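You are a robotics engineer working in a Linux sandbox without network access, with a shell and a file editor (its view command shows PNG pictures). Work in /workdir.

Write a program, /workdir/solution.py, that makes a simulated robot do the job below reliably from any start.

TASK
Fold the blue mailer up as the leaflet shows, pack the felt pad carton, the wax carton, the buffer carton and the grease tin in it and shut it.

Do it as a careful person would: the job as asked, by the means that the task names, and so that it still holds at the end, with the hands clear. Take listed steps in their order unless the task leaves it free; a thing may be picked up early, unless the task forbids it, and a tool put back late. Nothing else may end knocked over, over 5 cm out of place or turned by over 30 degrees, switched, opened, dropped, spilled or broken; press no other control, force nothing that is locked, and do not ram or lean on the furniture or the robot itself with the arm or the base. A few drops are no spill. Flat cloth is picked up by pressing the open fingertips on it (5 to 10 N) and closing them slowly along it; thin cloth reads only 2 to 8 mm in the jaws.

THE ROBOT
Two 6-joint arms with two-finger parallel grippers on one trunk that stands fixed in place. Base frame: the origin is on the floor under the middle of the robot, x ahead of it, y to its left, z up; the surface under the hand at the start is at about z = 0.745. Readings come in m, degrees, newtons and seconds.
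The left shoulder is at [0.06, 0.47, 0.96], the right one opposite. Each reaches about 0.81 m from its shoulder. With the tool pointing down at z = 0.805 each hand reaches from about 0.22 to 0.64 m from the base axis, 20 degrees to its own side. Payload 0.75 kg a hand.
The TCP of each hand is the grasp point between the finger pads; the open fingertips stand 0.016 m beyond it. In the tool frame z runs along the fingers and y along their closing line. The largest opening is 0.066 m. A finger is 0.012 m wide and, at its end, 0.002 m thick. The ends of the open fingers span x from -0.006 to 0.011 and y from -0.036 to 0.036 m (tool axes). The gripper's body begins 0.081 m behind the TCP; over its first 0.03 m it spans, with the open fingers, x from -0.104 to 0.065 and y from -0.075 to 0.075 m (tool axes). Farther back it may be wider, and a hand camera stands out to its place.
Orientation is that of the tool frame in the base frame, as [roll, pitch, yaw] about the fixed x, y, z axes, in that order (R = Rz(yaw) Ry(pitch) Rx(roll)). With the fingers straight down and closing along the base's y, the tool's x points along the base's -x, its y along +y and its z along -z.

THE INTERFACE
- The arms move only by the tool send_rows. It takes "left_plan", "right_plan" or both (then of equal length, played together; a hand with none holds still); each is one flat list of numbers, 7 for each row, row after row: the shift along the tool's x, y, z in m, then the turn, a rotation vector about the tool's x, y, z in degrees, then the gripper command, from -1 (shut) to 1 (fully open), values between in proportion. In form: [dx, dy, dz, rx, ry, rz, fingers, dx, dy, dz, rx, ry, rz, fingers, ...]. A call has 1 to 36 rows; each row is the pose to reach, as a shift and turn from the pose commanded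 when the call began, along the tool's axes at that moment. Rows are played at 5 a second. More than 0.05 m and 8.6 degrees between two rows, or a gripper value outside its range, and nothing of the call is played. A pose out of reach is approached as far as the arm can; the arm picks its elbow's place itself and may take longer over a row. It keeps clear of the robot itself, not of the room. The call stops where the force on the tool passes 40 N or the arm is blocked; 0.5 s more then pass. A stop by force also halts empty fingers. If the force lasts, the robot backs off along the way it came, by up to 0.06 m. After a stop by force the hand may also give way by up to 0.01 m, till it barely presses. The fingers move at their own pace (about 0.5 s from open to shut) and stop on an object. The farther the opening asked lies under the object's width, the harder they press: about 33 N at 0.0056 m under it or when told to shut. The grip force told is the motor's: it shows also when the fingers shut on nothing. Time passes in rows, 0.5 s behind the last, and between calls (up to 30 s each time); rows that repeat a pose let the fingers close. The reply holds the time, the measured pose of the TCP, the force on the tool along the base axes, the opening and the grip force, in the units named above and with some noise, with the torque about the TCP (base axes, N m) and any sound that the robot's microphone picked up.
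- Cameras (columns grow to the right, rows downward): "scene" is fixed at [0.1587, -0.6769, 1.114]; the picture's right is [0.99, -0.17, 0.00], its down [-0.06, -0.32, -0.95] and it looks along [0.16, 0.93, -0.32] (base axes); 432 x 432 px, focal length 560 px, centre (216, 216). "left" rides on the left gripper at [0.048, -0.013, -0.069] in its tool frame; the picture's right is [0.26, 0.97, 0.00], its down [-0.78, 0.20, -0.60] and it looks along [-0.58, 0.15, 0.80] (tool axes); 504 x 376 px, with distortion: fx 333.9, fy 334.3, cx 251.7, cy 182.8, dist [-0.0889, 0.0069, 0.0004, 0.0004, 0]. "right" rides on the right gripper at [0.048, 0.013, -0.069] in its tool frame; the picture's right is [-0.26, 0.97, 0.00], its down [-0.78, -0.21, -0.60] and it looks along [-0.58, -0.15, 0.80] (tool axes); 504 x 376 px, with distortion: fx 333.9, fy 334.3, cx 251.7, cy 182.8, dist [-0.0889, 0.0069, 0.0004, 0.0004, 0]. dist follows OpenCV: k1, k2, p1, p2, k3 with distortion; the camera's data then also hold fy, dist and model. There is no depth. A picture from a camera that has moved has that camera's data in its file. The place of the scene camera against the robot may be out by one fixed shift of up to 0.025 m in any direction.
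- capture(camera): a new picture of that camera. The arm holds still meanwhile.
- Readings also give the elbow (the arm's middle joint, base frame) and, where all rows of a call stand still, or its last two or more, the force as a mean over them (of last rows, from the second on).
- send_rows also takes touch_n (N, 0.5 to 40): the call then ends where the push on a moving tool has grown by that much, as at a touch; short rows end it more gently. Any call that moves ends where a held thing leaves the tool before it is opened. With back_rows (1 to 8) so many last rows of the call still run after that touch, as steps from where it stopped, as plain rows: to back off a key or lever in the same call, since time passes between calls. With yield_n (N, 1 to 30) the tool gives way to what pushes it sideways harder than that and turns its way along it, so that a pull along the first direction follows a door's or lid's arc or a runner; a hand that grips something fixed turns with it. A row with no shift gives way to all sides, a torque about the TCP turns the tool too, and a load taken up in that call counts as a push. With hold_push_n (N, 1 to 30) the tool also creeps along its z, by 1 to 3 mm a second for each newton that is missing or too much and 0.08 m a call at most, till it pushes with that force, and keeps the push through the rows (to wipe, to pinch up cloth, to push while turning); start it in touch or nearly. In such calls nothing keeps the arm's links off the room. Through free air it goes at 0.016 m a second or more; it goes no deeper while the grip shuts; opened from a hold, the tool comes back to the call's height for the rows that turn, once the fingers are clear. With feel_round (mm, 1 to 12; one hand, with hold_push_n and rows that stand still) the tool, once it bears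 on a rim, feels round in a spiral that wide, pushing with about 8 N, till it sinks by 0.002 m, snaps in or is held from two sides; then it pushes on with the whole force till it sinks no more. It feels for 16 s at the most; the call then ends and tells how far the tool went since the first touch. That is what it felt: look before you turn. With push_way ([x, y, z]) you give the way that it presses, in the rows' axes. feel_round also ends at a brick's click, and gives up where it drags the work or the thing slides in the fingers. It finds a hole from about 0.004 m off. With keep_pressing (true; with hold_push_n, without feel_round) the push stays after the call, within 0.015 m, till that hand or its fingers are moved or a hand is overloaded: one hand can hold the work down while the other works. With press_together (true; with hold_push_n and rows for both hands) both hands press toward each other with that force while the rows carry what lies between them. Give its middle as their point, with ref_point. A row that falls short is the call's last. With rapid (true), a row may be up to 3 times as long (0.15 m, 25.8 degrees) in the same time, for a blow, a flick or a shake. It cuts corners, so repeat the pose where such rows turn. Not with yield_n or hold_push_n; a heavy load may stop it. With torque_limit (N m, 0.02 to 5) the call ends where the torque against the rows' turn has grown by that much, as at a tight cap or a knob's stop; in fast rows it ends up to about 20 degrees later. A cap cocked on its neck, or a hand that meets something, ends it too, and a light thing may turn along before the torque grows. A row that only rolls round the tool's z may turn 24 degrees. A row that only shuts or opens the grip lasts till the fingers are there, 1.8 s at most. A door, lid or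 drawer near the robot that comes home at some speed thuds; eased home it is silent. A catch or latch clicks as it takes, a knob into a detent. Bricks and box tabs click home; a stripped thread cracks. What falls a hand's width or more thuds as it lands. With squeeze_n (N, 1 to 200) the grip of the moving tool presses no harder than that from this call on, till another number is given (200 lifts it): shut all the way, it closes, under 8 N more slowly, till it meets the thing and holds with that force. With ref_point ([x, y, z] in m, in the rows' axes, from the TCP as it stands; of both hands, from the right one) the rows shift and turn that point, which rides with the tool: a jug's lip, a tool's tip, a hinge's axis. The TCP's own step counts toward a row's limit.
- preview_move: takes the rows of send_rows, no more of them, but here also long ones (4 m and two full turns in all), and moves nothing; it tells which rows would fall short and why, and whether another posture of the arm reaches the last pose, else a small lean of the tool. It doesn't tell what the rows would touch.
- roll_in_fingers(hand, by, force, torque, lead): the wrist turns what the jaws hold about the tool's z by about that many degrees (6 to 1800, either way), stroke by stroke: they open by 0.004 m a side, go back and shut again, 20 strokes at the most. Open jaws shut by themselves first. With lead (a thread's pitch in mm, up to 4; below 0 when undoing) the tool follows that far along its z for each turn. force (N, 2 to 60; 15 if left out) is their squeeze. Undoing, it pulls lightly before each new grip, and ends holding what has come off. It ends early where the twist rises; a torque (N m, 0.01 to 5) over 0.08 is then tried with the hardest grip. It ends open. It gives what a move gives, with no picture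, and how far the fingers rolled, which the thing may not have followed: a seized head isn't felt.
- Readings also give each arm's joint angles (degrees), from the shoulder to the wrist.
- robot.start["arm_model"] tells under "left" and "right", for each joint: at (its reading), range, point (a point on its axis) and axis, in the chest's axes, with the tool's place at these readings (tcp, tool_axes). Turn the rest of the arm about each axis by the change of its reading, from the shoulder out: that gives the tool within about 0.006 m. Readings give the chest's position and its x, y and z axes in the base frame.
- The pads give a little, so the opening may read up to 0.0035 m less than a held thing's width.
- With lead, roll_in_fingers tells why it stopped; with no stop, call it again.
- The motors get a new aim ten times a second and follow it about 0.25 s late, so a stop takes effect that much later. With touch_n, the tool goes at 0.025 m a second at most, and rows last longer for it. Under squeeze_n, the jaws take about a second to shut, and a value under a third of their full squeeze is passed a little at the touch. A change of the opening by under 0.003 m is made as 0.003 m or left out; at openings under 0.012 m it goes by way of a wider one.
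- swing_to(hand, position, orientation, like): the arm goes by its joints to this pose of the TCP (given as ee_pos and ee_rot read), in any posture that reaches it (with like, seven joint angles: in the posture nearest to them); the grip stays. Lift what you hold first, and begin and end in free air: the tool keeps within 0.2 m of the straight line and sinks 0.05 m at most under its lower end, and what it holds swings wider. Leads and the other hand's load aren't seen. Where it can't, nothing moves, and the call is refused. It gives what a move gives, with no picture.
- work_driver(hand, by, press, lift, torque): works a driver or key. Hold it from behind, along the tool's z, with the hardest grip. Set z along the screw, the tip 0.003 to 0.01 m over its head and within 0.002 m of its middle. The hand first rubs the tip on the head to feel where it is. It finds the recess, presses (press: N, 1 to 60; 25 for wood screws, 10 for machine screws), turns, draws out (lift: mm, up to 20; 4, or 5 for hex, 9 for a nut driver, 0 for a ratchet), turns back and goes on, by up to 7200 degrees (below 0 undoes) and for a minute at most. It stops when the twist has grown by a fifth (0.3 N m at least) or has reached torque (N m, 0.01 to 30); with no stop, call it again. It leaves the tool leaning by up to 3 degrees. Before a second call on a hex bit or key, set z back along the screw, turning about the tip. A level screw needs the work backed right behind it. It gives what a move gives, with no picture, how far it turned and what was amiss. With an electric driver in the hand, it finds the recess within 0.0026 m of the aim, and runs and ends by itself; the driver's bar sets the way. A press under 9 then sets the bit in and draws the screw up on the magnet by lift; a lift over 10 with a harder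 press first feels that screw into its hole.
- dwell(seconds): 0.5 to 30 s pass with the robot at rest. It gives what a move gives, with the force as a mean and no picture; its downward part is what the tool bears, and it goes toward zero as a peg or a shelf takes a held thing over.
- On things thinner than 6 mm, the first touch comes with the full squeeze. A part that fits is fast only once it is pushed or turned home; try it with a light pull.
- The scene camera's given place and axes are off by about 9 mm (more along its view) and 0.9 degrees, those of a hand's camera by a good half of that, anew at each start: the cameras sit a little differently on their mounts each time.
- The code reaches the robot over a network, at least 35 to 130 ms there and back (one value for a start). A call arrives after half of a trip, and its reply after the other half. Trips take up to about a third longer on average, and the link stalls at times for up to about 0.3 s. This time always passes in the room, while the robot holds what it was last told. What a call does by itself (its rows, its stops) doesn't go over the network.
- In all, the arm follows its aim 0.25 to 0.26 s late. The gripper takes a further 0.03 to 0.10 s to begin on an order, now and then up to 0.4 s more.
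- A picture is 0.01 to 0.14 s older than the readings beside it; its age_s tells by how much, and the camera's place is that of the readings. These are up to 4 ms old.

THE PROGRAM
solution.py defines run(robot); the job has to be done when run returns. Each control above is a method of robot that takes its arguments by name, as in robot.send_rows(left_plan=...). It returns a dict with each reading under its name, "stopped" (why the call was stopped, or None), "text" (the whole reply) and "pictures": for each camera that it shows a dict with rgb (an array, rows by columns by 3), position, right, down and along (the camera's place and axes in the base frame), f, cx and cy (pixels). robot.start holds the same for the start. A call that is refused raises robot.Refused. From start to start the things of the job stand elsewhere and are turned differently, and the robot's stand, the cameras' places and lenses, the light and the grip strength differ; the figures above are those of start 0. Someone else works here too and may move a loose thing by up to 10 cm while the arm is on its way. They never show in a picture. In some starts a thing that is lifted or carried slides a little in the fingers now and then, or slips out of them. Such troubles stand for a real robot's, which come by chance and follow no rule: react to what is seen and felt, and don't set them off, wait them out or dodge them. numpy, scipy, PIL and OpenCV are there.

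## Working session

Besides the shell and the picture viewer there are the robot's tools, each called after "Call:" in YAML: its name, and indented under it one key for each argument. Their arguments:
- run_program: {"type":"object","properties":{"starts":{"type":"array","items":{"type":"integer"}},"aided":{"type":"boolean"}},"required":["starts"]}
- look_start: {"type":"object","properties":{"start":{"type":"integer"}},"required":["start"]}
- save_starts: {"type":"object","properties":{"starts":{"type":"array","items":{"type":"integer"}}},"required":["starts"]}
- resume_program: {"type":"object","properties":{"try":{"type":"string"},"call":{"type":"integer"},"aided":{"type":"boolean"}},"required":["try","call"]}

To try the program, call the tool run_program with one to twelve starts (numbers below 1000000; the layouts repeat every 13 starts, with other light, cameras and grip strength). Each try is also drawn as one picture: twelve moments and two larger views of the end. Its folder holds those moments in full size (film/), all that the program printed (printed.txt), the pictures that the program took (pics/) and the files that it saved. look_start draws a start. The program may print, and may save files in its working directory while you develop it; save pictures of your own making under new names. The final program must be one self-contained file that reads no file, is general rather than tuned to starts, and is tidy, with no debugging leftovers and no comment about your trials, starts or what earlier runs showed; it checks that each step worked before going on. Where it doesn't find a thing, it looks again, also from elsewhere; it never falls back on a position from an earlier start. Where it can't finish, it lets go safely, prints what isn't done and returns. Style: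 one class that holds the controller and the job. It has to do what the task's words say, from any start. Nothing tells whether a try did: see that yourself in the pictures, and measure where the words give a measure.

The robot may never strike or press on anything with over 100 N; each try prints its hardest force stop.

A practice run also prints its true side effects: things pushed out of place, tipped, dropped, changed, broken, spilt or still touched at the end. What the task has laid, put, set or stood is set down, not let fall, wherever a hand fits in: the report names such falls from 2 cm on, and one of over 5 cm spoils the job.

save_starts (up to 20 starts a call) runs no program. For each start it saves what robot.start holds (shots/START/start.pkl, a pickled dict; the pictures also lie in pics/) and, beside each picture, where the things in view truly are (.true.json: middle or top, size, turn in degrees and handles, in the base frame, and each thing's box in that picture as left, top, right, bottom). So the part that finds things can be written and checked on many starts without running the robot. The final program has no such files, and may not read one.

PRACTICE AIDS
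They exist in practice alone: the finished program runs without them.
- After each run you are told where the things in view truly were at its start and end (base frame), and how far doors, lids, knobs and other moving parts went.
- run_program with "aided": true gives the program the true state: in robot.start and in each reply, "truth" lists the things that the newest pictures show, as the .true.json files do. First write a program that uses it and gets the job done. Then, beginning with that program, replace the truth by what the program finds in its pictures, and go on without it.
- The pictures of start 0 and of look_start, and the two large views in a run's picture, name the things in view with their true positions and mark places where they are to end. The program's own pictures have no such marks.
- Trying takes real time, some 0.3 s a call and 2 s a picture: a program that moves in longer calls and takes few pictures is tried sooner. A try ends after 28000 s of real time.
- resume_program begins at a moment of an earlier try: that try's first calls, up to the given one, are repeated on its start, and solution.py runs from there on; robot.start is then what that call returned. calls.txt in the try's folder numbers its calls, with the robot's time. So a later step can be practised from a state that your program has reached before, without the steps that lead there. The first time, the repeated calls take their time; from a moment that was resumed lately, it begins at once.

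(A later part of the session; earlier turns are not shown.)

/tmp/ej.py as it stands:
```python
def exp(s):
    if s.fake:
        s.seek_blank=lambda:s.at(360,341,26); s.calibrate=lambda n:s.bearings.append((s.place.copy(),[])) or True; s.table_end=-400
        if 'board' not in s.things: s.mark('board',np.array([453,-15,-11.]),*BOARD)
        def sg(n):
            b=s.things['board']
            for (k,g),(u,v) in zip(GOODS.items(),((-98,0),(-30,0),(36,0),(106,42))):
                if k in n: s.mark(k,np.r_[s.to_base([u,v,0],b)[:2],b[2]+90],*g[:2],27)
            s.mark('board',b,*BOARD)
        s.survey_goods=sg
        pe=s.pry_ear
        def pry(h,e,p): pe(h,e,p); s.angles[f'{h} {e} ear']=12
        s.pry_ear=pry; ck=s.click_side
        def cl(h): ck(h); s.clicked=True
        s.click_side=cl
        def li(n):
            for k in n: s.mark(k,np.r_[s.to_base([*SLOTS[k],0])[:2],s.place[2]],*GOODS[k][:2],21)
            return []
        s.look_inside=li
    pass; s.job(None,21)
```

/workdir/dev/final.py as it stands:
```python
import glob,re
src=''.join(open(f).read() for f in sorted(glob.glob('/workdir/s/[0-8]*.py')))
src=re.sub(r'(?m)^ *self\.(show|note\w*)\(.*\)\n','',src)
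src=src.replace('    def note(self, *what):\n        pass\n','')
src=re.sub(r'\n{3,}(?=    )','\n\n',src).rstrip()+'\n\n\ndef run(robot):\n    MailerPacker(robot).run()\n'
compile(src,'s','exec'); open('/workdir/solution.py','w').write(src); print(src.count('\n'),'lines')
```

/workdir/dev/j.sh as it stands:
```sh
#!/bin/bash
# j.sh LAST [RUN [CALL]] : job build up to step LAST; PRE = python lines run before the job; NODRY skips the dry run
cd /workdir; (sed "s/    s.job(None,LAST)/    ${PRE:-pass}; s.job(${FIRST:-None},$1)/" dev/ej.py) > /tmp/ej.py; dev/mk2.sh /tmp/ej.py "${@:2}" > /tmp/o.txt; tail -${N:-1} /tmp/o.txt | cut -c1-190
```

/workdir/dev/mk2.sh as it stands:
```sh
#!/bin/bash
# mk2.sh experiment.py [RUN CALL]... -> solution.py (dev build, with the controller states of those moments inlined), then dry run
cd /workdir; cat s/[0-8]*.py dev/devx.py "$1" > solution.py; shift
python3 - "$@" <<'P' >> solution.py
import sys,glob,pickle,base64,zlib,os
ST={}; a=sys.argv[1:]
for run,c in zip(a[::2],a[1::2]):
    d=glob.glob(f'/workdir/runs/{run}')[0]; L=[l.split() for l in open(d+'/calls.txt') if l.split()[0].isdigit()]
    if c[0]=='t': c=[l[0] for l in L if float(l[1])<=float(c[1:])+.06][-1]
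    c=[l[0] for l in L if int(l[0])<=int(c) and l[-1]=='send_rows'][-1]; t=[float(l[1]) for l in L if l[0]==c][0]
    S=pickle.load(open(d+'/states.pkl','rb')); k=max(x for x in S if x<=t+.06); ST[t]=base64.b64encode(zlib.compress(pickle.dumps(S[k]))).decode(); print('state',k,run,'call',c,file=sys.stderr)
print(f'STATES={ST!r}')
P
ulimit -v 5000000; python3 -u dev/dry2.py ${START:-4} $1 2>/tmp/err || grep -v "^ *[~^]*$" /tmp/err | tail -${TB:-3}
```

Call:
resume_program:
  try: "134_start105"
  call: 586
  aided: true

```text
start 105: the program ran to its end; ended at 1716 s after 429 calls; force stops 0; side effects: none; picture: runs/136_start105/film.png
truly, at the start (base frame, m): blue mailer middle [0.404, 0.181, 0.746], turned -75.0 degrees; felt pad carton middle [0.688, -0.327, 0.763], turned -116.0 degrees; blue mailer inside top [0.408, 0.182, 0.748], turned -75.0 degrees; wax carton middle [0.627, -0.297, 0.763], turned -116.0 degrees; buffer carton middle [0.568, -0.268, 0.763], turned -116.0 degrees; grease tin middle [0.487, -0.275, 0.763], turned -116.0 degrees; blue mailer right front ear middle [0.348, 0.034, 0.746], turned to -0.0 degrees (shut 90.0, open 0.0); blue mailer front wall middle [0.314, 0.156, 0.746], turned to 0.0 degrees (shut 90.0, open 0.0); blue mailer right outer wall middle [0.44, 0.05, 0.746], turned to 0.0 degrees (shut 90.0, open 0.0); blue mailer right wall top middle [0.449, 0.015, 0.746], turned to 0.0 degrees (shut 90.0, open 0.0); blue mailer right inner wall middle [0.459, -0.019, 0.746], turned to 0.0 degrees (shut 90.0, open 0.0); blue mailer left front ear middle [0.281, 0.28, 0.746], turned to -0.0 degrees (shut 90.0, open 0.0); blue mailer right back ear middle [0.527, 0.082, 0.746], turned to 0.0 degrees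 (shut 90.0, open 0.0); blue mailer back wall middle [0.495, 0.206, 0.746], turned to -0.0 degrees (shut 90.0, open 0.0); blue mailer left outer wall middle [0.369, 0.312, 0.746], turned to 0.0 degrees (shut 90.0, open 0.0); blue mailer left wall top middle [0.359, 0.347, 0.746], turned to 0.0 degrees (shut 90.0, open 0.0)
truly, at the end (base frame, m): blue mailer left wall top middle [0.447, 0.152, 0.812], turned to 82.8 degrees (shut 90.0, open 0.0); blue mailer left lid wing middle [0.444, 0.143, 0.785], turned to 94.3 degrees (shut 90.0, open 0.0); blue mailer left outer wall middle [0.448, 0.155, 0.779], turned to 89.6 degrees (shut 90.0, open 0.0); blue mailer left inner wall middle [0.446, 0.149, 0.78], turned to 96.5 degrees (shut 90.0, open 0.0); blue mailer right wall top middle [0.369, -0.032, 0.812], turned to 78.9 degrees (shut 90.0, open 0.0); blue mailer lid middle [0.408, 0.06, 0.809], turned to 91.0 degrees (shut 90.0, open 0.0); blue mailer right lid wing middle [0.373, -0.024, 0.785], turned to 93.2 degrees (shut 90.0, open 0.0); blue mailer right inner wall middle [0.37, -0.029, 0.781], turned to 100.9 degrees (shut 90.0, open 0.0); blue mailer right outer wall middle [0.368, -0.035, 0.779], turned to 89.7 degrees (shut 90.0, open 0.0); blue mailer front wall middle [0.351, 0.084, 0.779], turned to 89.2 degrees (shut 90.0, open 0.0); blue mailer tuck flap middle [0.354, 0.083, 0.778], turned to 88.6 degrees (shut 90.0, open 0.0); blue mailer back wall middle [0.464, 0.036, 0.779], turned to 91.2 degrees (shut 90.0, open 0.0); spares board middle [0.61, -0.283, 0.749], turned -116.0 degrees; mailer leaflet middle [0.853, 0.127, 0.878], turned -89.0 degrees
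truly, parts that move: blue mailer right front ear turns from 90 (shut) to 0 (open) degrees: -0 at the start, -9.1 to 172 on the way, 89.6 at the end; blue mailer front wall turns from 90 (shut) to 0 (open) degrees: 0 at the start, 0 to 148 on the way, 89.2 at the end; blue mailer right outer wall turns from 90 (shut) to 0 (open) degrees: 0 at the start, 0 to 91 on the way, 89.7 at the end; blue mailer right wall top turns from 90 (shut) to 0 (open) degrees: 0 at the start, 0 to 98.8 on the way, 78.9 at the end; blue mailer right inner wall turns from 90 (shut) to 0 (open) degrees: 0 at the start, -0.1 to 121.3 on the way, 100.9 at the end; blue mailer left front ear turns from 90 (shut) to 0 (open) degrees: -0 at the start, -32.6 to 165.1 on the way, 89.6 at the end; blue mailer right back ear turns from 90 (shut) to 0 (open) degrees: 0 at the start, -8.3 to 149.8 on the way, 89.6 at the end; blue mailer back wall turns from 90 (shut) to 0 (open) degrees: -0 at the start, -0 to 146.5 on the way, 91.2 at the end
DONE @1716
```

```bash
cd /workdir; cut -c1-170 runs/136_start105/trace.txt | head -90
```

```text
@1091 board [ 508. -286.  156.] end -484 boar[ 3. -1.] felt[8. 2.] wax [6. 2.] buff[5. 1.] grea[ 4. -1.]
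@1095 obs0 0.09 350,39,15 e1,-1,1
@1104 obs1 0.07 349,39,15 e0,-1,1
@1107.9 pinch l -23,99,47 e -1,-1,1 F -0,-0,4 w8.6  M350,37,14 lfe=90 lwt=81 liw=99 low=90 lbe=90 fw=90 rw=1 bw=89
@1110 obs2 0.09 350,37,15 e-0,0,1
push_pane r q5 -78 cost 21 gap 18 6 4 11 13 | 101/51/-101 101/51/-101 121/58/-106 127/50/-112 flap:f 6 rw:f 8
@1139 obs3 0.10 349,35,13 e2,0,0 lid=14(11)
@1148 obs4 0.11 349,34,13 e2,-1,0
@1151.1 pinch r -18,-97,53 e -1,3,1 F -6,-5,2 w8.6  M347,39,13 rwt=79 rfe=90 riw=101 row=90 bw=91 lid=11
@1164 obs5 0.15 273,36,13 e1,-1,0 lid=9
forget [273.12887463  35.94865261  13.32071741]
@1168 obs6 0.19 273,36,14 e1,-1,1 lid=0(11)
== 12 felt pad carton packed @1168
@1174 obs7 0.21 273,35,14 e1,-2,1 lid=0(11)
@1178.8 pinch r -31,-101,50 e -3,-0,-2 F -4,-5,2 w8.6  M272,38,13 liw=98
@1191 obs8 0.16 374,39,14 e2,-1,1 lid=0(11)
@1201 obs9 0.16 374,39,14 e2,-1,1 lid=0(11)
@1205.2 pinch l -65,39,51 e -2,-1,3 F -3,7,2 w2.5  M369,38,13
@1208 obs10 0.15 369,37,14 e0,-1,1 lid=0(10)
@1218 obs11 0.17 371,37,13 e-0,-0,1 lid=0(10)
@1229 board [ 507. -283.  156.] end -484 boar[2. 2.] felt[7. 0.]
carry r q5 53 cost 69 gap 30 9 40 40 40 33 29 23 13 6 8 8 13 23 | 52/25/-0 -0/25/0 -0/25/0 -0/25/0 fw:f 7 liw:f 10
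@1244 patch 8352 1.0 [71. 43.]
@1249.6 pinch r 143,-408,19 e 5,-1,1 F -4,0,2 w41.0  M371,37,12
@1264 obs12 0.13 371,36,13 e-0,-1,1 bw=97(91) lid=0(10)
@1268 obs13 0.10 371,37,13 e0,-0,1 bw=97(91) lid=0(10)
@1276.8 down r 4,42,12 e 0,-0,1 F -9,-11,3 w41.0 
@1287 board [ 507. -282.  154.] end -484 boar[2. 3.]
@1293 obs14 0.16 371,36,13 e-0,-1,1 bw=96(91) lid=0(10)
== 13 wax carton packed @1293
@1299 board [ 529. -294.  156.] end -484 boar[24. -9.] wax [5. 2.]
carry r q5 102 cost 46 gap 31 9 40 40 40 26 20 14 16 6 7 6 14 14 | -128/25/0 -0/25/0 -0/25/0 -0/25/0 felt pad carton:f 7 fw:f 12
@1306 patch 6699 1.0 [86. 27.]
@1311.0 pinch r 84,-363,15 e -3,-2,-2 F -7,-1,3 w25.6 
@1318 obs15 0.13 372,37,13 e1,-0,1 bw=98(91) lid=1(10)
@1322 obs16 0.14 372,37,13 e1,0,1 bw=97(91) lid=1(10)
@1331.2 down r 2,-2,12 e -2,-1,1 F -8,-8,3 w25.6  M370,37,13
@1342 board [ 508. -283.  156.] end -484 boar[3. 2.]
@1348 obs17 0.16 370,37,13 e0,-0,-0 bw=97(91) lid=1(10)
== 14 buffer carton packed @1348
@1352 board [ 529. -295.  156.] end -484 boar[ 24. -10.] buff[5. 1.]
carry r q5 108 cost 104 gap 23 8 40 40 39 33 14 10 9 3 4 1 9 10 | -128/35/-0 -0/35/0 -0/35/0 -0/35/0 riw:b[-34 -54 -78] 3 rwt:b[-34 -54 -78] 3
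@1360 patch 6008 2.0 [56. 41.]
@1365.1 pinch r 35,-324,16 e -0,-3,-1 F 2,1,1 w39.2 
@1374 obs18 0.12 372,37,13 e2,0,-0 bw=97(91) lid=1(10)
@1377 obs19 0.14 370,37,13 e0,-0,-0 bw=97(91) lid=1(10)
@1385.4 down r 25,-43,11 e 0,-0,-0 F -7,-7,4 w39.2 
@1396 board [ 508. -284.  156.] end -484 boar[3. 1.]
@1401 obs20 0.13 372,37,13 e2,0,-0 bw=97(91) lid=1(10)
== 15 grease tin packed @1401
@1405 board [ 507. -285.  156.] end -484 boar[ 2. -0.] grea[ 4. -2.]
carry r q5 39 cost 53 gap 40 10 40 40 40 33 24 17 9 -1 5 3 17 17 | -11/10/0 -0/10/0 -0/10/0 -0/10/0 fw:f 0 wax carton:f 7
@1410 patch 6639 -4.0 [36. 36.]
@1415.3 pinch r -50,-314,17 e -1,-1,0 F -3,-0,3 w40.3 
@1418 obs21 0.12 372,37,13 e2,0,-0 bw=97(91) lid=1(10)
@1422 obs22 0.13 372,37,13 e2,-0,-0 bw=97(91) lid=1(10)
@1430.4 down r -24,-43,11 e 0,0,0 F -8,-7,3 w40.3  M369,37,12
@1442 board [ 506. -283.  156.] end -484 boar[1. 2.]
@1447 obs23 0.13 371,37,13 e2,-0,1 bw=97(91) lid=1(10)
== 16 flap folded @1447
@1452 obs24 0.14 371,37,13 e2,-0,1 bw=97(91) lid=1(10)
@1456.1 pinch l -65,39,50 e -2,-1,2 F -3,7,2 w2.5  M367,36,12
@1459 obs25 0.14 369,36,13 e2,0,1 bw=97(91) lid=1(10)
@1466 obs26 0.13 414,66,-21 e4,-2,0 fw=86(90) bw=97(90) lid=1(10)
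@1475 obs27 0.13 413,66,-21 e2,-2,0 bw=96(90) lid=2(10)
@1490 obs28 0.11 416,66,-21 e5,-2,0 fw=86(90) bw=97(90) lid=2(10)
@1493.1 pinch l -21,98,48 e 1,-2,2 F -5,2,3 w8.6  M410,64,-21 lid=10
@1496 obs29 0.13 414,61,-21 e4,-3,0 fw=86(90) bw=96(90) lid=2(10)
bend r q5 76 cost 91 gap 40 7 7 7 7 7 7 7 3 3 29 40 | 67/22/-155 32/41/-115 20/91/-90 22/68/-98 left:b[ -98  -27 -101] 5 flap:b[ 30   0 -55] 9
@1527.0 flat r 35,-13,154 e 3,1,1 F -1,4,5 w26.3  M410,64,-21 flap=143 bw=89
@1533 obs30 0.15 411,64,-20 e1,0,1 bw=91 lid=6 flap=76
== 17 right wing folded @1533
bend r q5 -44 cost 40 gap 40 20 20 20 20 20 20 16 16 16 33 40 | 88/70/-173 66/72/-175 20/71/-180 41/72/-178
@1563.6 flat r 52,-57,133 e 3,-1,0 F -2,-9,4 w9.4  M408,67,-23 rw=172 lwt=82 lid=3 flap=76 rbe=90
@1573 obs31 0.13 410,67,-21 e2,0,2 lid=7 rw=92?
== 18 left wing folded @1573
@1583 obs32 0.13 411,65,-21 e2,-1,1
clamp_sid r q5 74 cost 15 gap 23 3 | -0/30/0 0/20/-0 rw:b[ 69  10 -62] 4 flap:b[  78   15 -115] 13
@1590 obs33 0.17 411,64,-22 e2,-2,0
@1594.8 pinch r -23,-100,46 e -1,-0,-0 F -1,-6,3 w8.6  M409,66,-22 rw=93 lid=7
@1597 obs34 0.15 411,65,-22 e2,-1,0
bend l q5 -92 cost 37 gap 40 20 20 20 20 20 20 17 18 18 32 40 | -87/70/172 -65/72/175 -20/70/-180 -41/71/179
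@1626.2 flat l 57,63,138 e 6,7,6 F -5,3,2 w9.4  M411,65,-23 t1 lw=172 lid=5
@1634 obs35 0.06 411,65,-21 e1,-1,1 lid=7 lw=96
== 19 lid shut @1634
@1643 obs36 0.09 411,65,-22 e1,-1,-0
@1651 obs37 0.08 410,66,-22 e0,-0,-0
@1660 obs38 0.11 411,66,-22 e1,-0,-0
shut_lid r q5 80 cost 43 gap 31 23 17 16 27 27 27 27 25 17 24 27 32 | 131/42/130 124/24/144 32/41/-115 90/20/-180
@1679.1 home r -58,-15,67 e 3,-4,-1 F -0,-3,19 w65.5  M410,65,-22 lw=94 flap=89 lid=91
```

View /workdir/runs/136_start105/film.png

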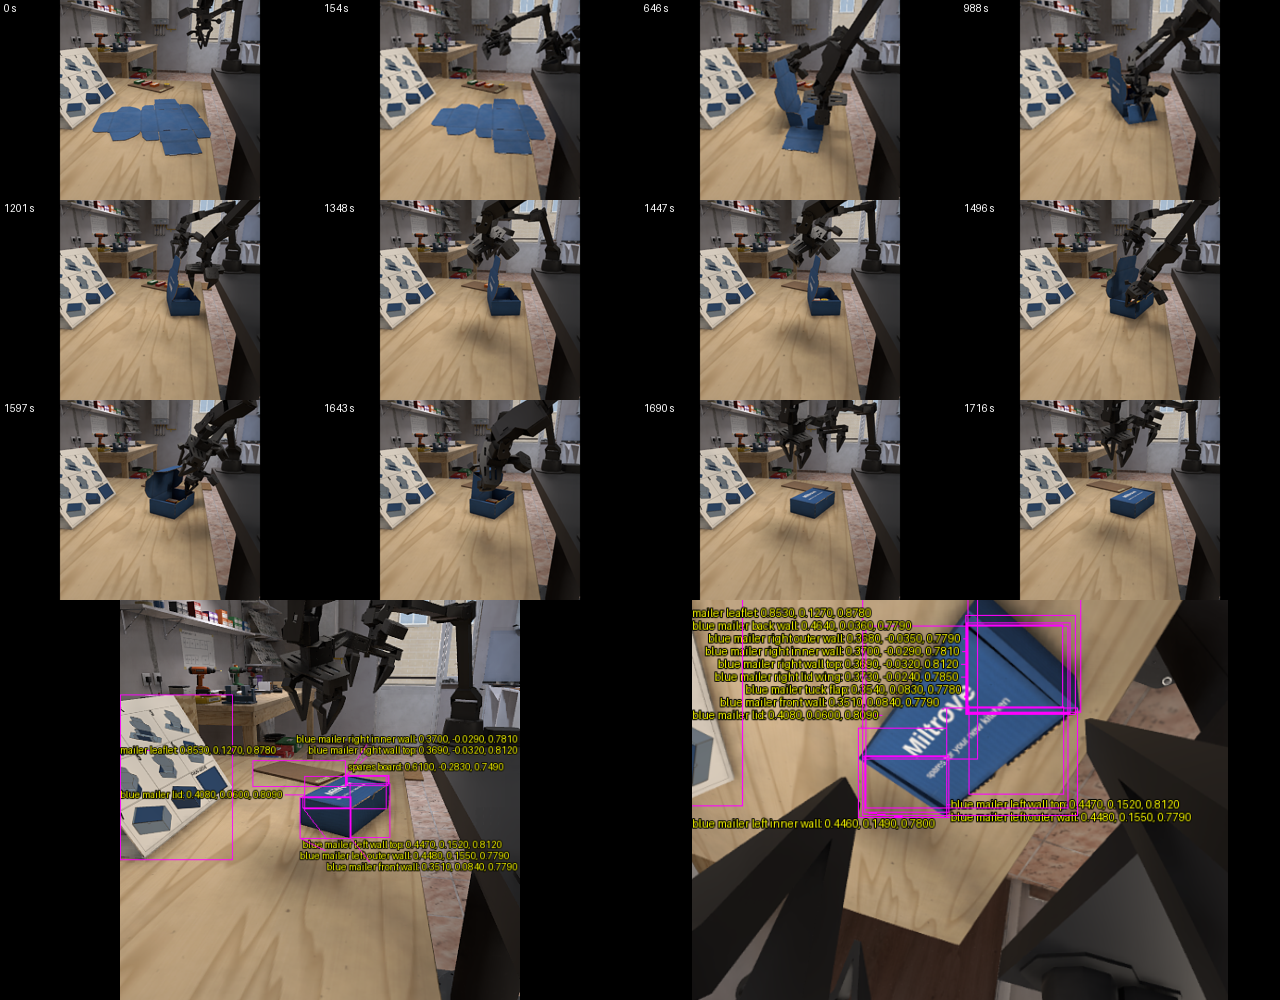

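```bash
cd /workdir && START=6 N=2 dev/j.sh 21; grep -c "^route" /tmp/o.txt; python3 dev/final.py && diff dev/clean_135.py solution.py; python3 -m pyflakes solution.py 2>&1 | head; awk 'length>135' solution.py | wc -l
```

```text
DONE @0
dry ok: robot 1163 s, cpu 35.4 s, max rotvec step 7.9
1
1810 lines
26a27
> JOINT_WEIGHTS = np.array([2, 2, 1.5, 1, 1, 0.7])
474,476c475,479
<     def travel(self, hand, target, rest=1):
<         """Takes the hand through free air to a pose, with a wide berth round whatever stands in the way."""
<         opening, ends = target[2], np.array([self.joints[hand], target[4]])
---
>     def find_route(self, hand, ends, opening, spread):
>         """Postures that lead from one to another with a wide berth round things, picked from random ones so widely spread.
> 
>         Returns by how much the route falls short of the least berth, and the route.
>         """
483,487c486
<             height = height - 75 * bool(self.carried)
<             return np.minimum(np.minimum(fingers, body), height)
< 
<         def line(a, b):
<             return np.linspace(a, b, int(np.abs((b - a) * [2, 2, 1.5, 1, 1, 0.7]).max() / 4) + 2)
---
>             return np.min([fingers - 35 * bool(self.carried), body, height - 75 * bool(self.carried)], 0)
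490c489
<         nodes = ends[0] + shares * (ends[1] - ends[0]) + self.random.normal(size=(300, 6)) * [15, 15, 15, 20, 20, 30]
---
>         nodes = ends[0] + shares * (ends[1] - ends[0]) + spread * self.random.normal(size=(300, 6)) * [15, 15, 15, 20, 20, 30]
494c493
<         nodes = np.vstack([*backed, nodes - [0, 15, 0, 0, 0, 0]])
---
>         nodes = np.vstack([*backed, nodes - [0, 15 * spread, 0, 0, 0, 0]])
497c496
<         lengths = np.linalg.norm((nodes[:, None] - nodes[None]) * [2, 2, 1.5, 1, 1, 0.7], axis=-1) + 5
---
>         lengths = np.linalg.norm((nodes[:, None] - nodes[None]) * JOINT_WEIGHTS, axis=-1) + 5
499,500c498,499
<         allowed, checked, routes = np.r_[gap(ends) - 2, np.full(len(nodes) - 2, 45)], set(), []
<         while len(checked) < 600:
---
>         allowed, lacks, routes = np.r_[gap(ends) - 2, np.full(len(nodes) - 2, 45)], {}, []
>         while len(lacks) < 600:
505c504
<             legs = [leg for leg in zip(route, route[1:]) if leg not in checked]
---
>             legs = [leg for leg in zip(route, route[1:]) if leg not in lacks]
507c506
<                 gaps = gap(line(nodes[a], nodes[b]))
---
>                 gaps = gap(self.between(nodes[a], nodes[b]))
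512c511
<                 checked |= {(a, b), (b, a)}
---
>                 lacks[a, b] = lacks[b, a] = needed
516c515,532
<         route, rows = min(routes)[1], []
---
>         route = min(routes)[1]
>         return max(lacks[leg] for leg in zip(route, route[1:])), nodes[route]
> 
>     @staticmethod
>     def between(a, b):
>         """Postures at short steps from one to another."""
>         return np.linspace(a, b, int(np.abs((b - a) * JOINT_WEIGHTS).max() / 4) + 2)
> 
>     def travel(self, hand, target, rest=1):
>         """Takes the hand through free air to a pose, round whatever stands in the way."""
>         opening, ends, routes, rows = target[2], np.array([self.joints[hand], target[4]]), [], []
>         for spread in (1, 1.6, 2.2):
>             routes.append(self.find_route(hand, ends, opening, spread))
>             if routes[-1][0] < 6:
>                 break
>         lack, route = min(routes, key=lambda found: found[0])
>         if lack > 20 and not self.carried:
>             raise RuntimeError(f"the {hand} arm finds no clear way")
518,519c534,535
<             for joints in line(nodes[a], nodes[b])[:0:-2][::-1]:
<                 if abs(joints[4]) > 8 or nodes[a, 4] * nodes[b, 4] > 0:
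---
>             for joints in self.between(a, b)[:0:-2][::-1]:
>                 if abs(joints[4]) > 8 or a[4] * b[4] > 0:
807c823,826
<         """Finds how the mailer stands, with all cameras; looks again from farther off if it is not made out."""
---
>         """Finds how the mailer stands, with all cameras.
> 
>         If it is not made out, it looks again from farther off, and allows for a box's lid having been bent.
>         """
814a834,835
>             if self.is_locked("left"):
>                 hinges = (*(name for name in ("lid", "flap") if name not in hinges), *hinges)
932,933c953,957
<         if self.holder:
<             return
---
>         if not self.holder:
>             self.confirm_place(hand)
> 
>     def confirm_place(self, hand):
>         """Makes sure, with the cameras that are not on this hand, that the mailer stands where it stood."""
936,937c960
<         moved = np.abs(self.place - place) > [8, 8, 4]
<         if moved.any():
---
>         if (np.abs(self.place - place) > [8, 8, 4]).any():
1303a1327,1339
>     def draw_out(self, hand, by):
>         """Takes the mailer by the top of a side, with the hand upright, and drags it so far away from the robot."""
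>         turns = self.forking(-90 * SIDE[hand], [0], range(-30, 31, 5))
>         points = np.repeat([[u, SIDE[hand] * 100.4, 52] for u in (-40, -28, -16)], len(turns), 0)
>         way = self.choose(hand, [self.stage(points, np.tile(turns, (3, 1, 1)), 40, back=back, touch=self.chain(hand, 0))
>                                  for back in (50, 0)], rigid=True)
>         self.approach(hand, way[0])
>         self.follow(hand, way[1:])
>         self.pinch(hand, 5, 14)
>         self.drag(hand, self.place + [by, 0, 0])
>         self.grip(hand, 40)
>         self.release(hand, 60, 10)
> 
1382c1418
<         """Takes one of the goods by its top, lightly, and sets it down on its spot in the mailer."""
---
>         """Takes one of the goods by its top, lightly, brings it in past the front of the lid, and sets it down on its spot."""
1389a1426
>         stages += [self.stage(point, held, width) for point in np.linspace([slot[0] - 40, -240, 120], slot + [-8, 0, 95], 5)]
1391c1428
<             (-8, 95, 0), (-8, 25, 0), (-8, 5, 0), (0, 4, 0), (0, 0, 0), (0, 30, 4), (0, 95, 4))]
---
>             (-8, 25, 0), (-8, 5, 0), (0, 4, 0), (0, 0, 0), (0, 30, 4), (-8, 95, 4))]
1404c1441,1443
<             self.set_down(hand, shut[4:8], width)
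---
>             self.follow(hand, shut[4:8], pace=20)
>             self.confirm_place(hand)
>             self.set_down(hand, shut[8:12], width)
1411c1450
<         self.follow(hand, way[8:], rest=0)
---
>         self.follow(hand, way[12:], rest=0)
1469a1509,1513
>         sides = [side for side in HANDS if self.is_locked(side)]
>         room = self.to_base([-63, SIDE[hand] * 40, 0])[0] - PLATFORM[0]
>         if sides and room < 75 and not self.hold:
>             self.draw_out(min(sides, key=lambda side: SIDE[side] * self.place[2]), 125 - room)
>             self.survey()
1547a1592
>         self.park("right", 500)
1667c1712,1713
<         self.attempt(f"{name} carried", self.carry, name)
---
>         if not self.attempt(f"{name} carried", self.carry, name):
>             self.survey("lid")
python3.13: No module named pyflakes
3
```

```bash
cd /workdir && grep -B3 -A1 "^route" /tmp/o.txt | cut -c1-150; cp solution.py dev/clean_137.py; rm -rf dev/s_137; cp -r s dev/s_137; grep -n "show\|note_\|truth\|open(" solution.py | head
```

```text
== 1 front wall up @0
park r q5 82 cost 0 gap 40 | 40/14/-150
slide l q5 59 cost 9 gap 32 27 27 38 40 40 40 40 | 45/20/0 45/20/0 45/20/0 45/20/0
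route  slide left [12.  0.]
park l q5 86 cost 1 gap 28 | -140/14/-135
585:        """Finds a camera's white balance from the table round the blank, if the picture shows enough of it."""
759:        """A stage whose poses show a point (x, y, and its height if any) clear of the fingers, seen toward a heading."""
916:        """Notes how far to the right a picture shows the table to go."""
```

Call:
run_program:
  starts: [117,118,119,120,121,122,123,124,125,126,127,128]

```text
start 117: the program ran to its end; ended at 1728 s after 965 calls; force stops 2, the hardest at 40 N; side effects: none; picture: runs/137_start117/film.png
truly, at the start (base frame, m): blue mailer middle [0.284, 0.305, 0.746], turned -96.0 degrees; felt pad carton middle [0.331, -0.221, 0.763], turned 160.0 degrees; blue mailer inside top [0.288, 0.305, 0.748], turned -96.0 degrees; wax carton middle [0.354, -0.157, 0.763], turned 160.0 degrees; buffer carton middle [0.377, -0.095, 0.763], turned 160.0 degrees; grease tin middle [0.361, -0.015, 0.763], turned 160.0 degrees; blue mailer back wall middle [0.377, 0.295, 0.746], turned to -0.0 degrees (shut 90.0, open 0.0); spares board middle [0.364, -0.129, 0.749], turned 160.0 degrees; blue mailer lid middle [0.469, 0.285, 0.746], turned to -0.0 degrees (shut 90.0, open 0.0); blue mailer right back ear middle [0.362, 0.168, 0.746], turned to 0.0 degrees (shut 90.0, open 0.0); blue mailer right lid wing middle [0.457, 0.169, 0.746], turned to 0.0 degrees (shut 90.0, open 0.0); blue mailer right inner wall middle [0.261, 0.099, 0.746], turned to 0.0 degrees (shut 90.0, open 0.0); blue mailer right outer wall middle [0.269, 0.17, 0.746], turned to 0.0 degrees (shut 90.0, open 0.0); blue mailer left back ear middle [0.39, 0.422, 0.746],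 turned to 0.0 degrees (shut 90.0, open 0.0); blue mailer right wall top middle [0.265, 0.134, 0.746], turned to 0.0 degrees (shut 90.0, open 0.0); blue mailer tuck flap middle [0.557, 0.275, 0.746], turned to -0.0 degrees (shut 90.0, open 0.0)
truly, at the end (base frame, m): blue mailer left wall top middle [0.44, 0.295, 0.812], turned to 81.7 degrees (shut 90.0, open 0.0); blue mailer left lid wing middle [0.437, 0.286, 0.785], turned to 93.6 degrees (shut 90.0, open 0.0); blue mailer left outer wall middle [0.441, 0.298, 0.779], turned to 89.6 degrees (shut 90.0, open 0.0); blue mailer left inner wall middle [0.438, 0.292, 0.78], turned to 97.6 degrees (shut 90.0, open 0.0); blue mailer right wall top middle [0.373, 0.107, 0.812], turned to 81.0 degrees (shut 90.0, open 0.0); blue mailer lid middle [0.406, 0.201, 0.809], turned to 91.1 degrees (shut 90.0, open 0.0); blue mailer right lid wing middle [0.376, 0.115, 0.785], turned to 93.1 degrees (shut 90.0, open 0.0); blue mailer right outer wall middle [0.372, 0.103, 0.779], turned to 89.7 degrees (shut 90.0, open 0.0); blue mailer right inner wall middle [0.374, 0.11, 0.781], turned to 98.5 degrees (shut 90.0, open 0.0); blue mailer front wall middle [0.348, 0.222, 0.779], turned to 89.3 degrees (shut 90.0, open 0.0); blue mailer tuck flap middle [0.351, 0.221, 0.778], turned to 88.5 degrees (shut 90.0, open 0.0); blue mailer back wall middle [0.464, 0.181, 0.779], turned to 91.1 degrees (shut 90.0, open 0.0); spares board middle [0.374, -0.119, 0.749], turned 159.0 degrees; mailer leaflet middle [0.705, 0.356, 0.878], turned -83.0 degrees
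truly, parts that move: blue mailer back wall turns from 90 (shut) to 0 (open) degrees: -0 at the start, -0 to 147.6 on the way, 91.1 at the end; blue mailer lid turns from 90 (shut) to 0 (open) degrees: -0 at the start, -3.1 to 91.5 on the way, 91.1 at the end; blue mailer right back ear turns from 90 (shut) to 0 (open) degrees: 0 at the start, -9.9 to 147.3 on the way, 89.6 at the end; blue mailer right lid wing turns from 90 (shut) to 0 (open) degrees: 0 at the start, -6 to 172 on the way, 93.1 at the end; blue mailer right inner wall turns from 90 (shut) to 0 (open) degrees: 0 at the start, -0.7 to 116.8 on the way, 98.5 at the end; blue mailer right outer wall turns from 90 (shut) to 0 (open) degrees: 0 at the start, 0 to 90.4 on the way, 89.7 at the end; blue mailer left back ear turns from 90 (shut) to 0 (open) degrees: 0 at the start, -31.6 to 162.8 on the way, 89.6 at the end; blue mailer right wall top turns from 90 (shut) to 0 (open) degrees: 0 at the start, 0 to 112.5 on the way, 81 at the end
sliding: the left arm was stopped: stopped in row 3 (left hand): the force on the tool passed its limit at 40 N (the readings are from after the stop); the commanded pose is now the measured one
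sliding: the left arm was stopped: stopped in row 4 (left hand): the force on the tool passed its limit at 40 N (the readings are from after the stop); the commanded pose is now the measured one
The mailer is folded, packed and shut.

start 118: the program ran to its end; ended at 1591 s after 899 calls; force stops 0; side effects: none; picture: runs/137_start118/film.png
truly, at the start (base frame, m): blue mailer middle [0.404, 0.181, 0.746], turned -75.0 degrees; felt pad carton middle [0.688, -0.327, 0.763], turned -116.0 degrees; blue mailer inside top [0.408, 0.182, 0.748], turned -75.0 degrees; wax carton middle [0.627, -0.297, 0.763], turned -116.0 degrees; buffer carton middle [0.568, -0.268, 0.763], turned -116.0 degrees; grease tin middle [0.487, -0.275, 0.763], turned -116.0 degrees; blue mailer right front ear middle [0.348, 0.034, 0.746], turned to -0.0 degrees (shut 90.0, open 0.0); blue mailer front wall middle [0.314, 0.156, 0.746], turned to 0.0 degrees (shut 90.0, open 0.0); blue mailer right outer wall middle [0.44, 0.05, 0.746], turned to 0.0 degrees (shut 90.0, open 0.0); blue mailer right wall top middle [0.449, 0.015, 0.746], turned to 0.0 degrees (shut 90.0, open 0.0); blue mailer right inner wall middle [0.459, -0.019, 0.746], turned to 0.0 degrees (shut 90.0, open 0.0); spares board middle [0.6, -0.284, 0.749], turned -116.0 degrees; blue mailer right back ear middle [0.527, 0.082, 0.746], turned to 0.0 degrees (shut 90.0, open 0.0); blue mailer back wall middle [0.495, 0.206, 0.746], turned to -0.0 degrees (shut 90.0, open 0.0); blue mailer left front ear middle [0.281, 0.28, 0.746], turned to -0.0 degrees (shut 90.0, open 0.0); blue mailer left outer wall middle [0.369, 0.312, 0.746], turned to 0.0 degrees (shut 90.0, open 0.0)
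truly, at the end (base frame, m): blue mailer left wall top middle [0.448, 0.156, 0.812], turned to 82.3 degrees (shut 90.0, open 0.0); blue mailer left lid wing middle [0.444, 0.146, 0.785], turned to 97.0 degrees (shut 90.0, open 0.0); blue mailer left outer wall middle [0.449, 0.159, 0.779], turned to 89.6 degrees (shut 90.0, open 0.0); blue mailer left inner wall middle [0.447, 0.153, 0.78], turned to 97.0 degrees (shut 90.0, open 0.0); blue mailer right wall top middle [0.373, -0.03, 0.812], turned to 80.1 degrees (shut 90.0, open 0.0); blue mailer lid middle [0.411, 0.063, 0.809], turned to 91.0 degrees (shut 90.0, open 0.0); blue mailer right lid wing middle [0.377, -0.021, 0.785], turned to 92.8 degrees (shut 90.0, open 0.0); blue mailer right inner wall middle [0.375, -0.026, 0.781], turned to 99.2 degrees (shut 90.0, open 0.0); blue mailer right outer wall middle [0.372, -0.033, 0.779], turned to 89.7 degrees (shut 90.0, open 0.0); blue mailer front wall middle [0.353, 0.086, 0.779], turned to 89.2 degrees (shut 90.0, open 0.0); blue mailer tuck flap middle [0.356, 0.085, 0.778], turned to 88.6 degrees (shut 90.0, open 0.0); blue mailer back wall middle [0.467, 0.04, 0.779], turned to 91.2 degrees (shut 90.0, open 0.0); spares board middle [0.612, -0.281, 0.749], turned -116.0 degrees; mailer leaflet middle [0.853, 0.127, 0.878], turned -89.0 degrees
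truly, parts that move: blue mailer right front ear turns from 90 (shut) to 0 (open) degrees: -0 at the start, -10.2 to 172 on the way, 89.6 at the end; blue mailer front wall turns from 90 (shut) to 0 (open) degrees: 0 at the start, 0 to 148.7 on the way, 89.2 at the end; blue mailer right outer wall turns from 90 (shut) to 0 (open) degrees: 0 at the start, 0 to 90.4 on the way, 89.7 at the end; blue mailer right wall top turns from 90 (shut) to 0 (open) degrees: 0 at the start, 0 to 100.1 on the way, 80.1 at the end; blue mailer right inner wall turns from 90 (shut) to 0 (open) degrees: 0 at the start, -0.1 to 116.8 on the way, 99.2 at the end; blue mailer right back ear turns from 90 (shut) to 0 (open) degrees: 0 at the start, -9.8 to 146.5 on the way, 89.6 at the end; blue mailer back wall turns from 90 (shut) to 0 (open) degrees: -0 at the start, -0 to 147.5 on the way, 91.2 at the end; blue mailer left front ear turns from 90 (shut) to 0 (open) degrees: -0 at the start, -33.8 to 163 on the way, 89.5 at the end
The mailer is folded, packed and shut.

start 119: the program ran to its end; ended at 1613 s after 946 calls; force stops 2, the hardest at 40 N; side effects: none; picture: runs/137_start119/film.png
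truly, at the start (base frame, m): blue mailer middle [0.316, 0.228, 0.746], turned -72.0 degrees; felt pad carton middle [0.39, -0.311, 0.763], turned -180.0 degrees; blue mailer inside top [0.32, 0.23, 0.748], turned -72.0 degrees; wax carton middle [0.39, -0.243, 0.763], turned -180.0 degrees; buffer carton middle [0.39, -0.177, 0.763], turned -180.0 degrees; grease tin middle [0.348, -0.107, 0.763], turned -180.0 degrees; blue mailer right outer wall middle [0.359, 0.099, 0.746], turned to 0.0 degrees (shut 90.0, open 0.0); blue mailer right wall top middle [0.37, 0.065, 0.746], turned to 0.0 degrees (shut 90.0, open 0.0); blue mailer right front ear middle [0.268, 0.078, 0.746], turned to -0.0 degrees (shut 90.0, open 0.0); blue mailer right inner wall middle [0.381, 0.032, 0.746], turned to 0.0 degrees (shut 90.0, open 0.0); blue mailer right back ear middle [0.444, 0.137, 0.746], turned to 0.0 degrees (shut 90.0, open 0.0); spares board middle [0.39, -0.213, 0.749], turned -180.0 degrees; blue mailer front wall middle [0.227, 0.199, 0.746], turned to 0.0 degrees (shut 90.0, open 0.0); blue mailer back wall middle [0.405, 0.258, 0.746], turned to -0.0 degrees (shut 90.0, open 0.0); blue mailer right lid wing middle [0.53, 0.178, 0.746], turned to 0.0 degrees (shut 90.0, open 0.0); blue mailer lid middle [0.493, 0.288, 0.746], turned to -0.0 degrees (shut 90.0, open 0.0)
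truly, at the end (base frame, m): blue mailer left wall top middle [0.445, 0.181, 0.812], turned to 82.2 degrees (shut 90.0, open 0.0); blue mailer left lid wing middle [0.442, 0.172, 0.785], turned to 92.8 degrees (shut 90.0, open 0.0); blue mailer left outer wall middle [0.446, 0.184, 0.779], turned to 89.6 degrees (shut 90.0, open 0.0); blue mailer left inner wall middle [0.444, 0.178, 0.78], turned to 97.1 degrees (shut 90.0, open 0.0); blue mailer right wall top middle [0.375, -0.006, 0.812], turned to 80.6 degrees (shut 90.0, open 0.0); blue mailer lid middle [0.411, 0.087, 0.809], turned to 91.2 degrees (shut 90.0, open 0.0); blue mailer right lid wing middle [0.379, 0.002, 0.785], turned to 92.9 degrees (shut 90.0, open 0.0); blue mailer right outer wall middle [0.374, -0.01, 0.779], turned to 89.7 degrees (shut 90.0, open 0.0); blue mailer right inner wall middle [0.377, -0.003, 0.781], turned to 99.3 degrees (shut 90.0, open 0.0); blue mailer front wall middle [0.352, 0.109, 0.779], turned to 89.3 degrees (shut 90.0, open 0.0); blue mailer tuck flap middle [0.355, 0.108, 0.778], turned to 88.4 degrees (shut 90.0, open 0.0); blue mailer back wall middle [0.467, 0.066, 0.779], turned to 91.0 degrees (shut 90.0, open 0.0); spares board middle [0.399, -0.213, 0.749], turned 179.0 degrees; mailer leaflet middle [0.804, 0.239, 0.878], turned -81.0 degrees
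truly, parts that move: blue mailer right outer wall turns from 90 (shut) to 0 (open) degrees: 0 at the start, 0 to 90.4 on the way, 89.7 at the end; blue mailer right wall top turns from 90 (shut) to 0 (open) degrees: 0 at the start, 0 to 114.3 on the way, 80.6 at the end; blue mailer right front ear turns from 90 (shut) to 0 (open) degrees: -0 at the start, -9.6 to 172 on the way, 89.6 at the end; blue mailer right inner wall turns from 90 (shut) to 0 (open) degrees: 0 at the start, -1.1 to 118.3 on the way, 99.3 at the end; blue mailer right back ear turns from 90 (shut) to 0 (open) degrees: 0 at the start, -9.7 to 145.1 on the way, 89.7 at the end; blue mailer front wall turns from 90 (shut) to 0 (open) degrees: 0 at the start, 0 to 148.3 on the way, 89.3 at the end; blue mailer back wall turns from 90 (shut) to 0 (open) degrees: -0 at the start, -0 to 147.6 on the way, 91 at the end; blue mailer right lid wing turns from 90 (shut) to 0 (open) degrees: 0 at the start, -1.5 to 172 on the way, 92.9 at the end
sliding: the left arm was stopped: stopped in row 4 (left hand): the force on the tool passed its limit at 40 N (the readings are from after the stop); the commanded pose is now the measured one
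sliding: the left arm was stopped: stopped in row 4 (left hand): the force on the tool passed its limit at 40 N (the readings are from after the stop); the commanded pose is now the measured one
The mailer is folded, packed and shut.

start 120: the program ran to its end; ended at 1703 s after 1018 calls; force stops 0; side effects: none; picture: runs/137_start120/film.png
truly, at the start (base frame, m): blue mailer middle [0.377, 0.241, 0.746], turned -101.0 degrees; felt pad carton middle [0.452, -0.258, 0.763], turned -140.0 degrees; blue mailer inside top [0.381, 0.24, 0.748], turned -101.0 degrees; wax carton middle [0.408, -0.206, 0.763], turned -140.0 degrees; buffer carton middle [0.366, -0.156, 0.763], turned -140.0 degrees; grease tin middle [0.288, -0.129, 0.763], turned -140.0 degrees; blue mailer right outer wall middle [0.35, 0.107, 0.746], turned to 0.0 degrees (shut 90.0, open 0.0); blue mailer right wall top middle [0.343, 0.072, 0.746], turned to 0.0 degrees (shut 90.0, open 0.0); blue mailer right inner wall middle [0.336, 0.038, 0.746], turned to 0.0 degrees (shut 90.0, open 0.0); blue mailer right front ear middle [0.261, 0.134, 0.746], turned to -0.0 degrees (shut 90.0, open 0.0); blue mailer right back ear middle [0.442, 0.097, 0.746], turned to 0.0 degrees (shut 90.0, open 0.0); blue mailer front wall middle [0.285, 0.259, 0.746], turned to 0.0 degrees (shut 90.0, open 0.0); spares board middle [0.389, -0.183, 0.749], turned -140.0 degrees; blue mailer back wall middle [0.469, 0.222, 0.746], turned to -0.0 degrees (shut 90.0, open 0.0); blue mailer right lid wing middle [0.537, 0.09, 0.746], turned to 0.0 degrees (shut 90.0, open 0.0); blue mailer lid middle [0.559, 0.204, 0.746], turned to -0.0 degrees (shut 90.0, open 0.0)
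truly, at the end (base frame, m): blue mailer left wall top middle [0.426, 0.238, 0.812], turned to 84.6 degrees (shut 90.0, open 0.0); blue mailer left lid wing middle [0.423, 0.228, 0.785], turned to 94.5 degrees (shut 90.0, open 0.0); blue mailer left outer wall middle [0.427, 0.241, 0.779], turned to 89.6 degrees (shut 90.0, open 0.0); blue mailer left inner wall middle [0.424, 0.234, 0.78], turned to 94.7 degrees (shut 90.0, open 0.0); blue mailer right wall top middle [0.357, 0.05, 0.812], turned to 81.8 degrees (shut 90.0, open 0.0); blue mailer lid middle [0.392, 0.144, 0.809], turned to 91.1 degrees (shut 90.0, open 0.0); blue mailer right lid wing middle [0.361, 0.058, 0.785], turned to 92.9 degrees (shut 90.0, open 0.0); blue mailer right outer wall middle [0.356, 0.047, 0.779], turned to 89.7 degrees (shut 90.0, open 0.0); blue mailer right inner wall middle [0.358, 0.053, 0.78], turned to 98.4 degrees (shut 90.0, open 0.0); blue mailer back wall middle [0.449, 0.123, 0.779], turned to 91.1 degrees (shut 90.0, open 0.0); blue mailer front wall middle [0.333, 0.165, 0.779], turned to 89.3 degrees (shut 90.0, open 0.0); blue mailer tuck flap middle [0.336, 0.164, 0.778], turned to 88.5 degrees (shut 90.0, open 0.0); spares board middle [0.394, -0.174, 0.749], turned -137.0 degrees; mailer leaflet middle [0.803, 0.247, 0.878], turned -88.0 degrees
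truly, parts that move: blue mailer right outer wall turns from 90 (shut) to 0 (open) degrees: 0 at the start, 0 to 90.4 on the way, 89.7 at the end; blue mailer right wall top turns from 90 (shut) to 0 (open) degrees: 0 at the start, 0 to 99.2 on the way, 81.8 at the end; blue mailer right inner wall turns from 90 (shut) to 0 (open) degrees: 0 at the start, -0.1 to 121.6 on the way, 98.4 at the end; blue mailer right front ear turns from 90 (shut) to 0 (open) degrees: -0 at the start, -9.4 to 169.5 on the way, 89.6 at the end; blue mailer right back ear turns from 90 (shut) to 0 (open) degrees: 0 at the start, -9.7 to 149.2 on the way, 89.6 at the end; blue mailer front wall turns from 90 (shut) to 0 (open) degrees: 0 at the start, 0 to 148.2 on the way, 89.3 at the end; blue mailer back wall turns from 90 (shut) to 0 (open) degrees: -0 at the start, -0 to 147.7 on the way, 91.1 at the end; blue mailer right lid wing turns from 90 (shut) to 0 (open) degrees: 0 at the start, -6.3 to 172 on the way, 92.9 at the end
wax carton carried: the right arm was stopped: stopped in row 5 (right hand): the held thing left the tool; the commanded pose is now the measured one
wax carton carried: the wax carton has been moved
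The mailer is folded, packed and shut.

start 121: the program ran to its end; ended at 1511 s after 860 calls; force stops 0; side effects: none; picture: runs/137_start121/film.png
truly, at the start (base frame, m): blue mailer middle [0.386, 0.152, 0.746], turned -84.0 degrees; felt pad carton middle [0.424, -0.345, 0.763], turned -169.0 degrees; blue mailer inside top [0.39, 0.152, 0.748], turned -84.0 degrees; wax carton middle [0.41, -0.278, 0.763], turned -169.0 degrees; buffer carton middle [0.398, -0.213, 0.763], turned -169.0 degrees; grease tin middle [0.343, -0.153, 0.763], turned -169.0 degrees; spares board middle [0.405, -0.249, 0.749], turned -169.0 degrees; blue mailer right outer wall middle [0.399, 0.016, 0.746], turned to 0.0 degrees (shut 90.0, open 0.0); blue mailer right front ear middle [0.306, 0.016, 0.746], turned to -0.0 degrees (shut 90.0, open 0.0); blue mailer right wall top middle [0.402, -0.019, 0.746], turned to 0.0 degrees (shut 90.0, open 0.0); blue mailer front wall middle [0.292, 0.143, 0.746], turned to 0.0 degrees (shut 90.0, open 0.0); blue mailer right inner wall middle [0.406, -0.054, 0.746], turned to 0.0 degrees (shut 90.0, open 0.0); blue mailer right back ear middle [0.49, 0.034, 0.746], turned to 0.0 degrees (shut 90.0, open 0.0); blue mailer back wall middle [0.479, 0.161, 0.746], turned to -0.0 degrees (shut 90.0, open 0.0); blue mailer right lid wing middle [0.583, 0.054, 0.746], turned to 0.0 degrees (shut 90.0, open 0.0); blue mailer left front ear middle [0.281, 0.27, 0.746], turned to -0.0 degrees (shut 90.0, open 0.0)
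truly, at the end (base frame, m): blue mailer left wall top middle [0.447, 0.157, 0.812], turned to 80.9 degrees (shut 90.0, open 0.0); blue mailer right wall top middle [0.379, -0.031, 0.812], turned to 79.7 degrees (shut 90.0, open 0.0); blue mailer left lid wing middle [0.445, 0.148, 0.785], turned to 93.5 degrees (shut 90.0, open 0.0); blue mailer left outer wall middle [0.449, 0.16, 0.779], turned to 89.6 degrees (shut 90.0, open 0.0); blue mailer left inner wall middle [0.446, 0.154, 0.781], turned to 98.4 degrees (shut 90.0, open 0.0); blue mailer right lid wing middle [0.383, -0.022, 0.785], turned to 93.4 degrees (shut 90.0, open 0.0); blue mailer right inner wall middle [0.38, -0.028, 0.781], turned to 100.2 degrees (shut 90.0, open 0.0); blue mailer right outer wall middle [0.378, -0.034, 0.779], turned to 89.7 degrees (shut 90.0, open 0.0); blue mailer lid middle [0.414, 0.063, 0.809], turned to 91.0 degrees (shut 90.0, open 0.0); blue mailer front wall middle [0.355, 0.084, 0.779], turned to 89.2 degrees (shut 90.0, open 0.0); blue mailer tuck flap middle [0.358, 0.083, 0.778], turned to 88.6 degrees (shut 90.0, open 0.0); blue mailer back wall middle [0.47, 0.042, 0.779], turned to 91.2 degrees (shut 90.0, open 0.0); spares board middle [0.405, -0.249, 0.749], turned -169.0 degrees; mailer leaflet middle [0.858, 0.184, 0.878], turned -89.0 degrees
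truly, parts that move: blue mailer right outer wall turns from 90 (shut) to 0 (open) degrees: 0 at the start, 0 to 90.4 on the way, 89.7 at the end; blue mailer right front ear turns from 90 (shut) to 0 (open) degrees: -0 at the start, -9.6 to 171.8 on the way, 89.6 at the end; blue mailer right wall top turns from 90 (shut) to 0 (open) degrees: 0 at the start, -0.1 to 110.3 on the way, 79.7 at the end; blue mailer front wall turns from 90 (shut) to 0 (open) degrees: 0 at the start, 0 to 148.4 on the way, 89.2 at the end; blue mailer right inner wall turns from 90 (shut) to 0 (open) degrees: 0 at the start, -0.8 to 120.6 on the way, 100.2 at the end; blue mailer right back ear turns from 90 (shut) to 0 (open) degrees: 0 at the start, -9.3 to 143.5 on the way, 89.6 at the end; blue mailer back wall turns from 90 (shut) to 0 (open) degrees: -0 at the start, -0 to 147.3 on the way, 91.2 at the end; blue mailer right lid wing turns from 90 (shut) to 0 (open) degrees: 0 at the start, 0 to 172 on the way, 93.4 at the end
buffer carton carried: the buffer carton has been moved
The mailer is folded, packed and shut.

start 122: the program ran to its end; ended at 1565 s after 913 calls; force stops 0; side effects: none; picture: runs/137_start122/film.png
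truly, at the start (base frame, m): blue mailer middle [0.372, 0.346, 0.746], turned -95.0 degrees; felt pad carton middle [0.607, -0.103, 0.763], turned -69.0 degrees; blue mailer inside top [0.376, 0.346, 0.748], turned -95.0 degrees; wax carton middle [0.543, -0.127, 0.763], turned -69.0 degrees; buffer carton middle [0.481, -0.151, 0.763], turned -69.0 degrees; grease tin middle [0.431, -0.215, 0.763], turned -69.0 degrees; blue mailer right back ear middle [0.453, 0.211, 0.746], turned to 0.0 degrees (shut 90.0, open 0.0); blue mailer right outer wall middle [0.36, 0.211, 0.746], turned to 0.0 degrees (shut 90.0, open 0.0); blue mailer back wall middle [0.466, 0.338, 0.746], turned to -0.0 degrees (shut 90.0, open 0.0); blue mailer right wall top middle [0.357, 0.175, 0.746], turned to 0.0 degrees (shut 90.0, open 0.0); blue mailer right inner wall middle [0.354, 0.14, 0.746], turned to 0.0 degrees (shut 90.0, open 0.0); blue mailer right lid wing middle [0.548, 0.214, 0.746], turned to 0.0 degrees (shut 90.0, open 0.0); blue mailer right front ear middle [0.268, 0.227, 0.746], turned to -0.0 degrees (shut 90.0, open 0.0); blue mailer lid middle [0.558, 0.33, 0.746], turned to -0.0 degrees (shut 90.0, open 0.0); blue mailer front wall middle [0.279, 0.354, 0.746], turned to 0.0 degrees (shut 90.0, open 0.0); blue mailer left back ear middle [0.476, 0.465, 0.746], turned to 0.0 degrees (shut 90.0, open 0.0)
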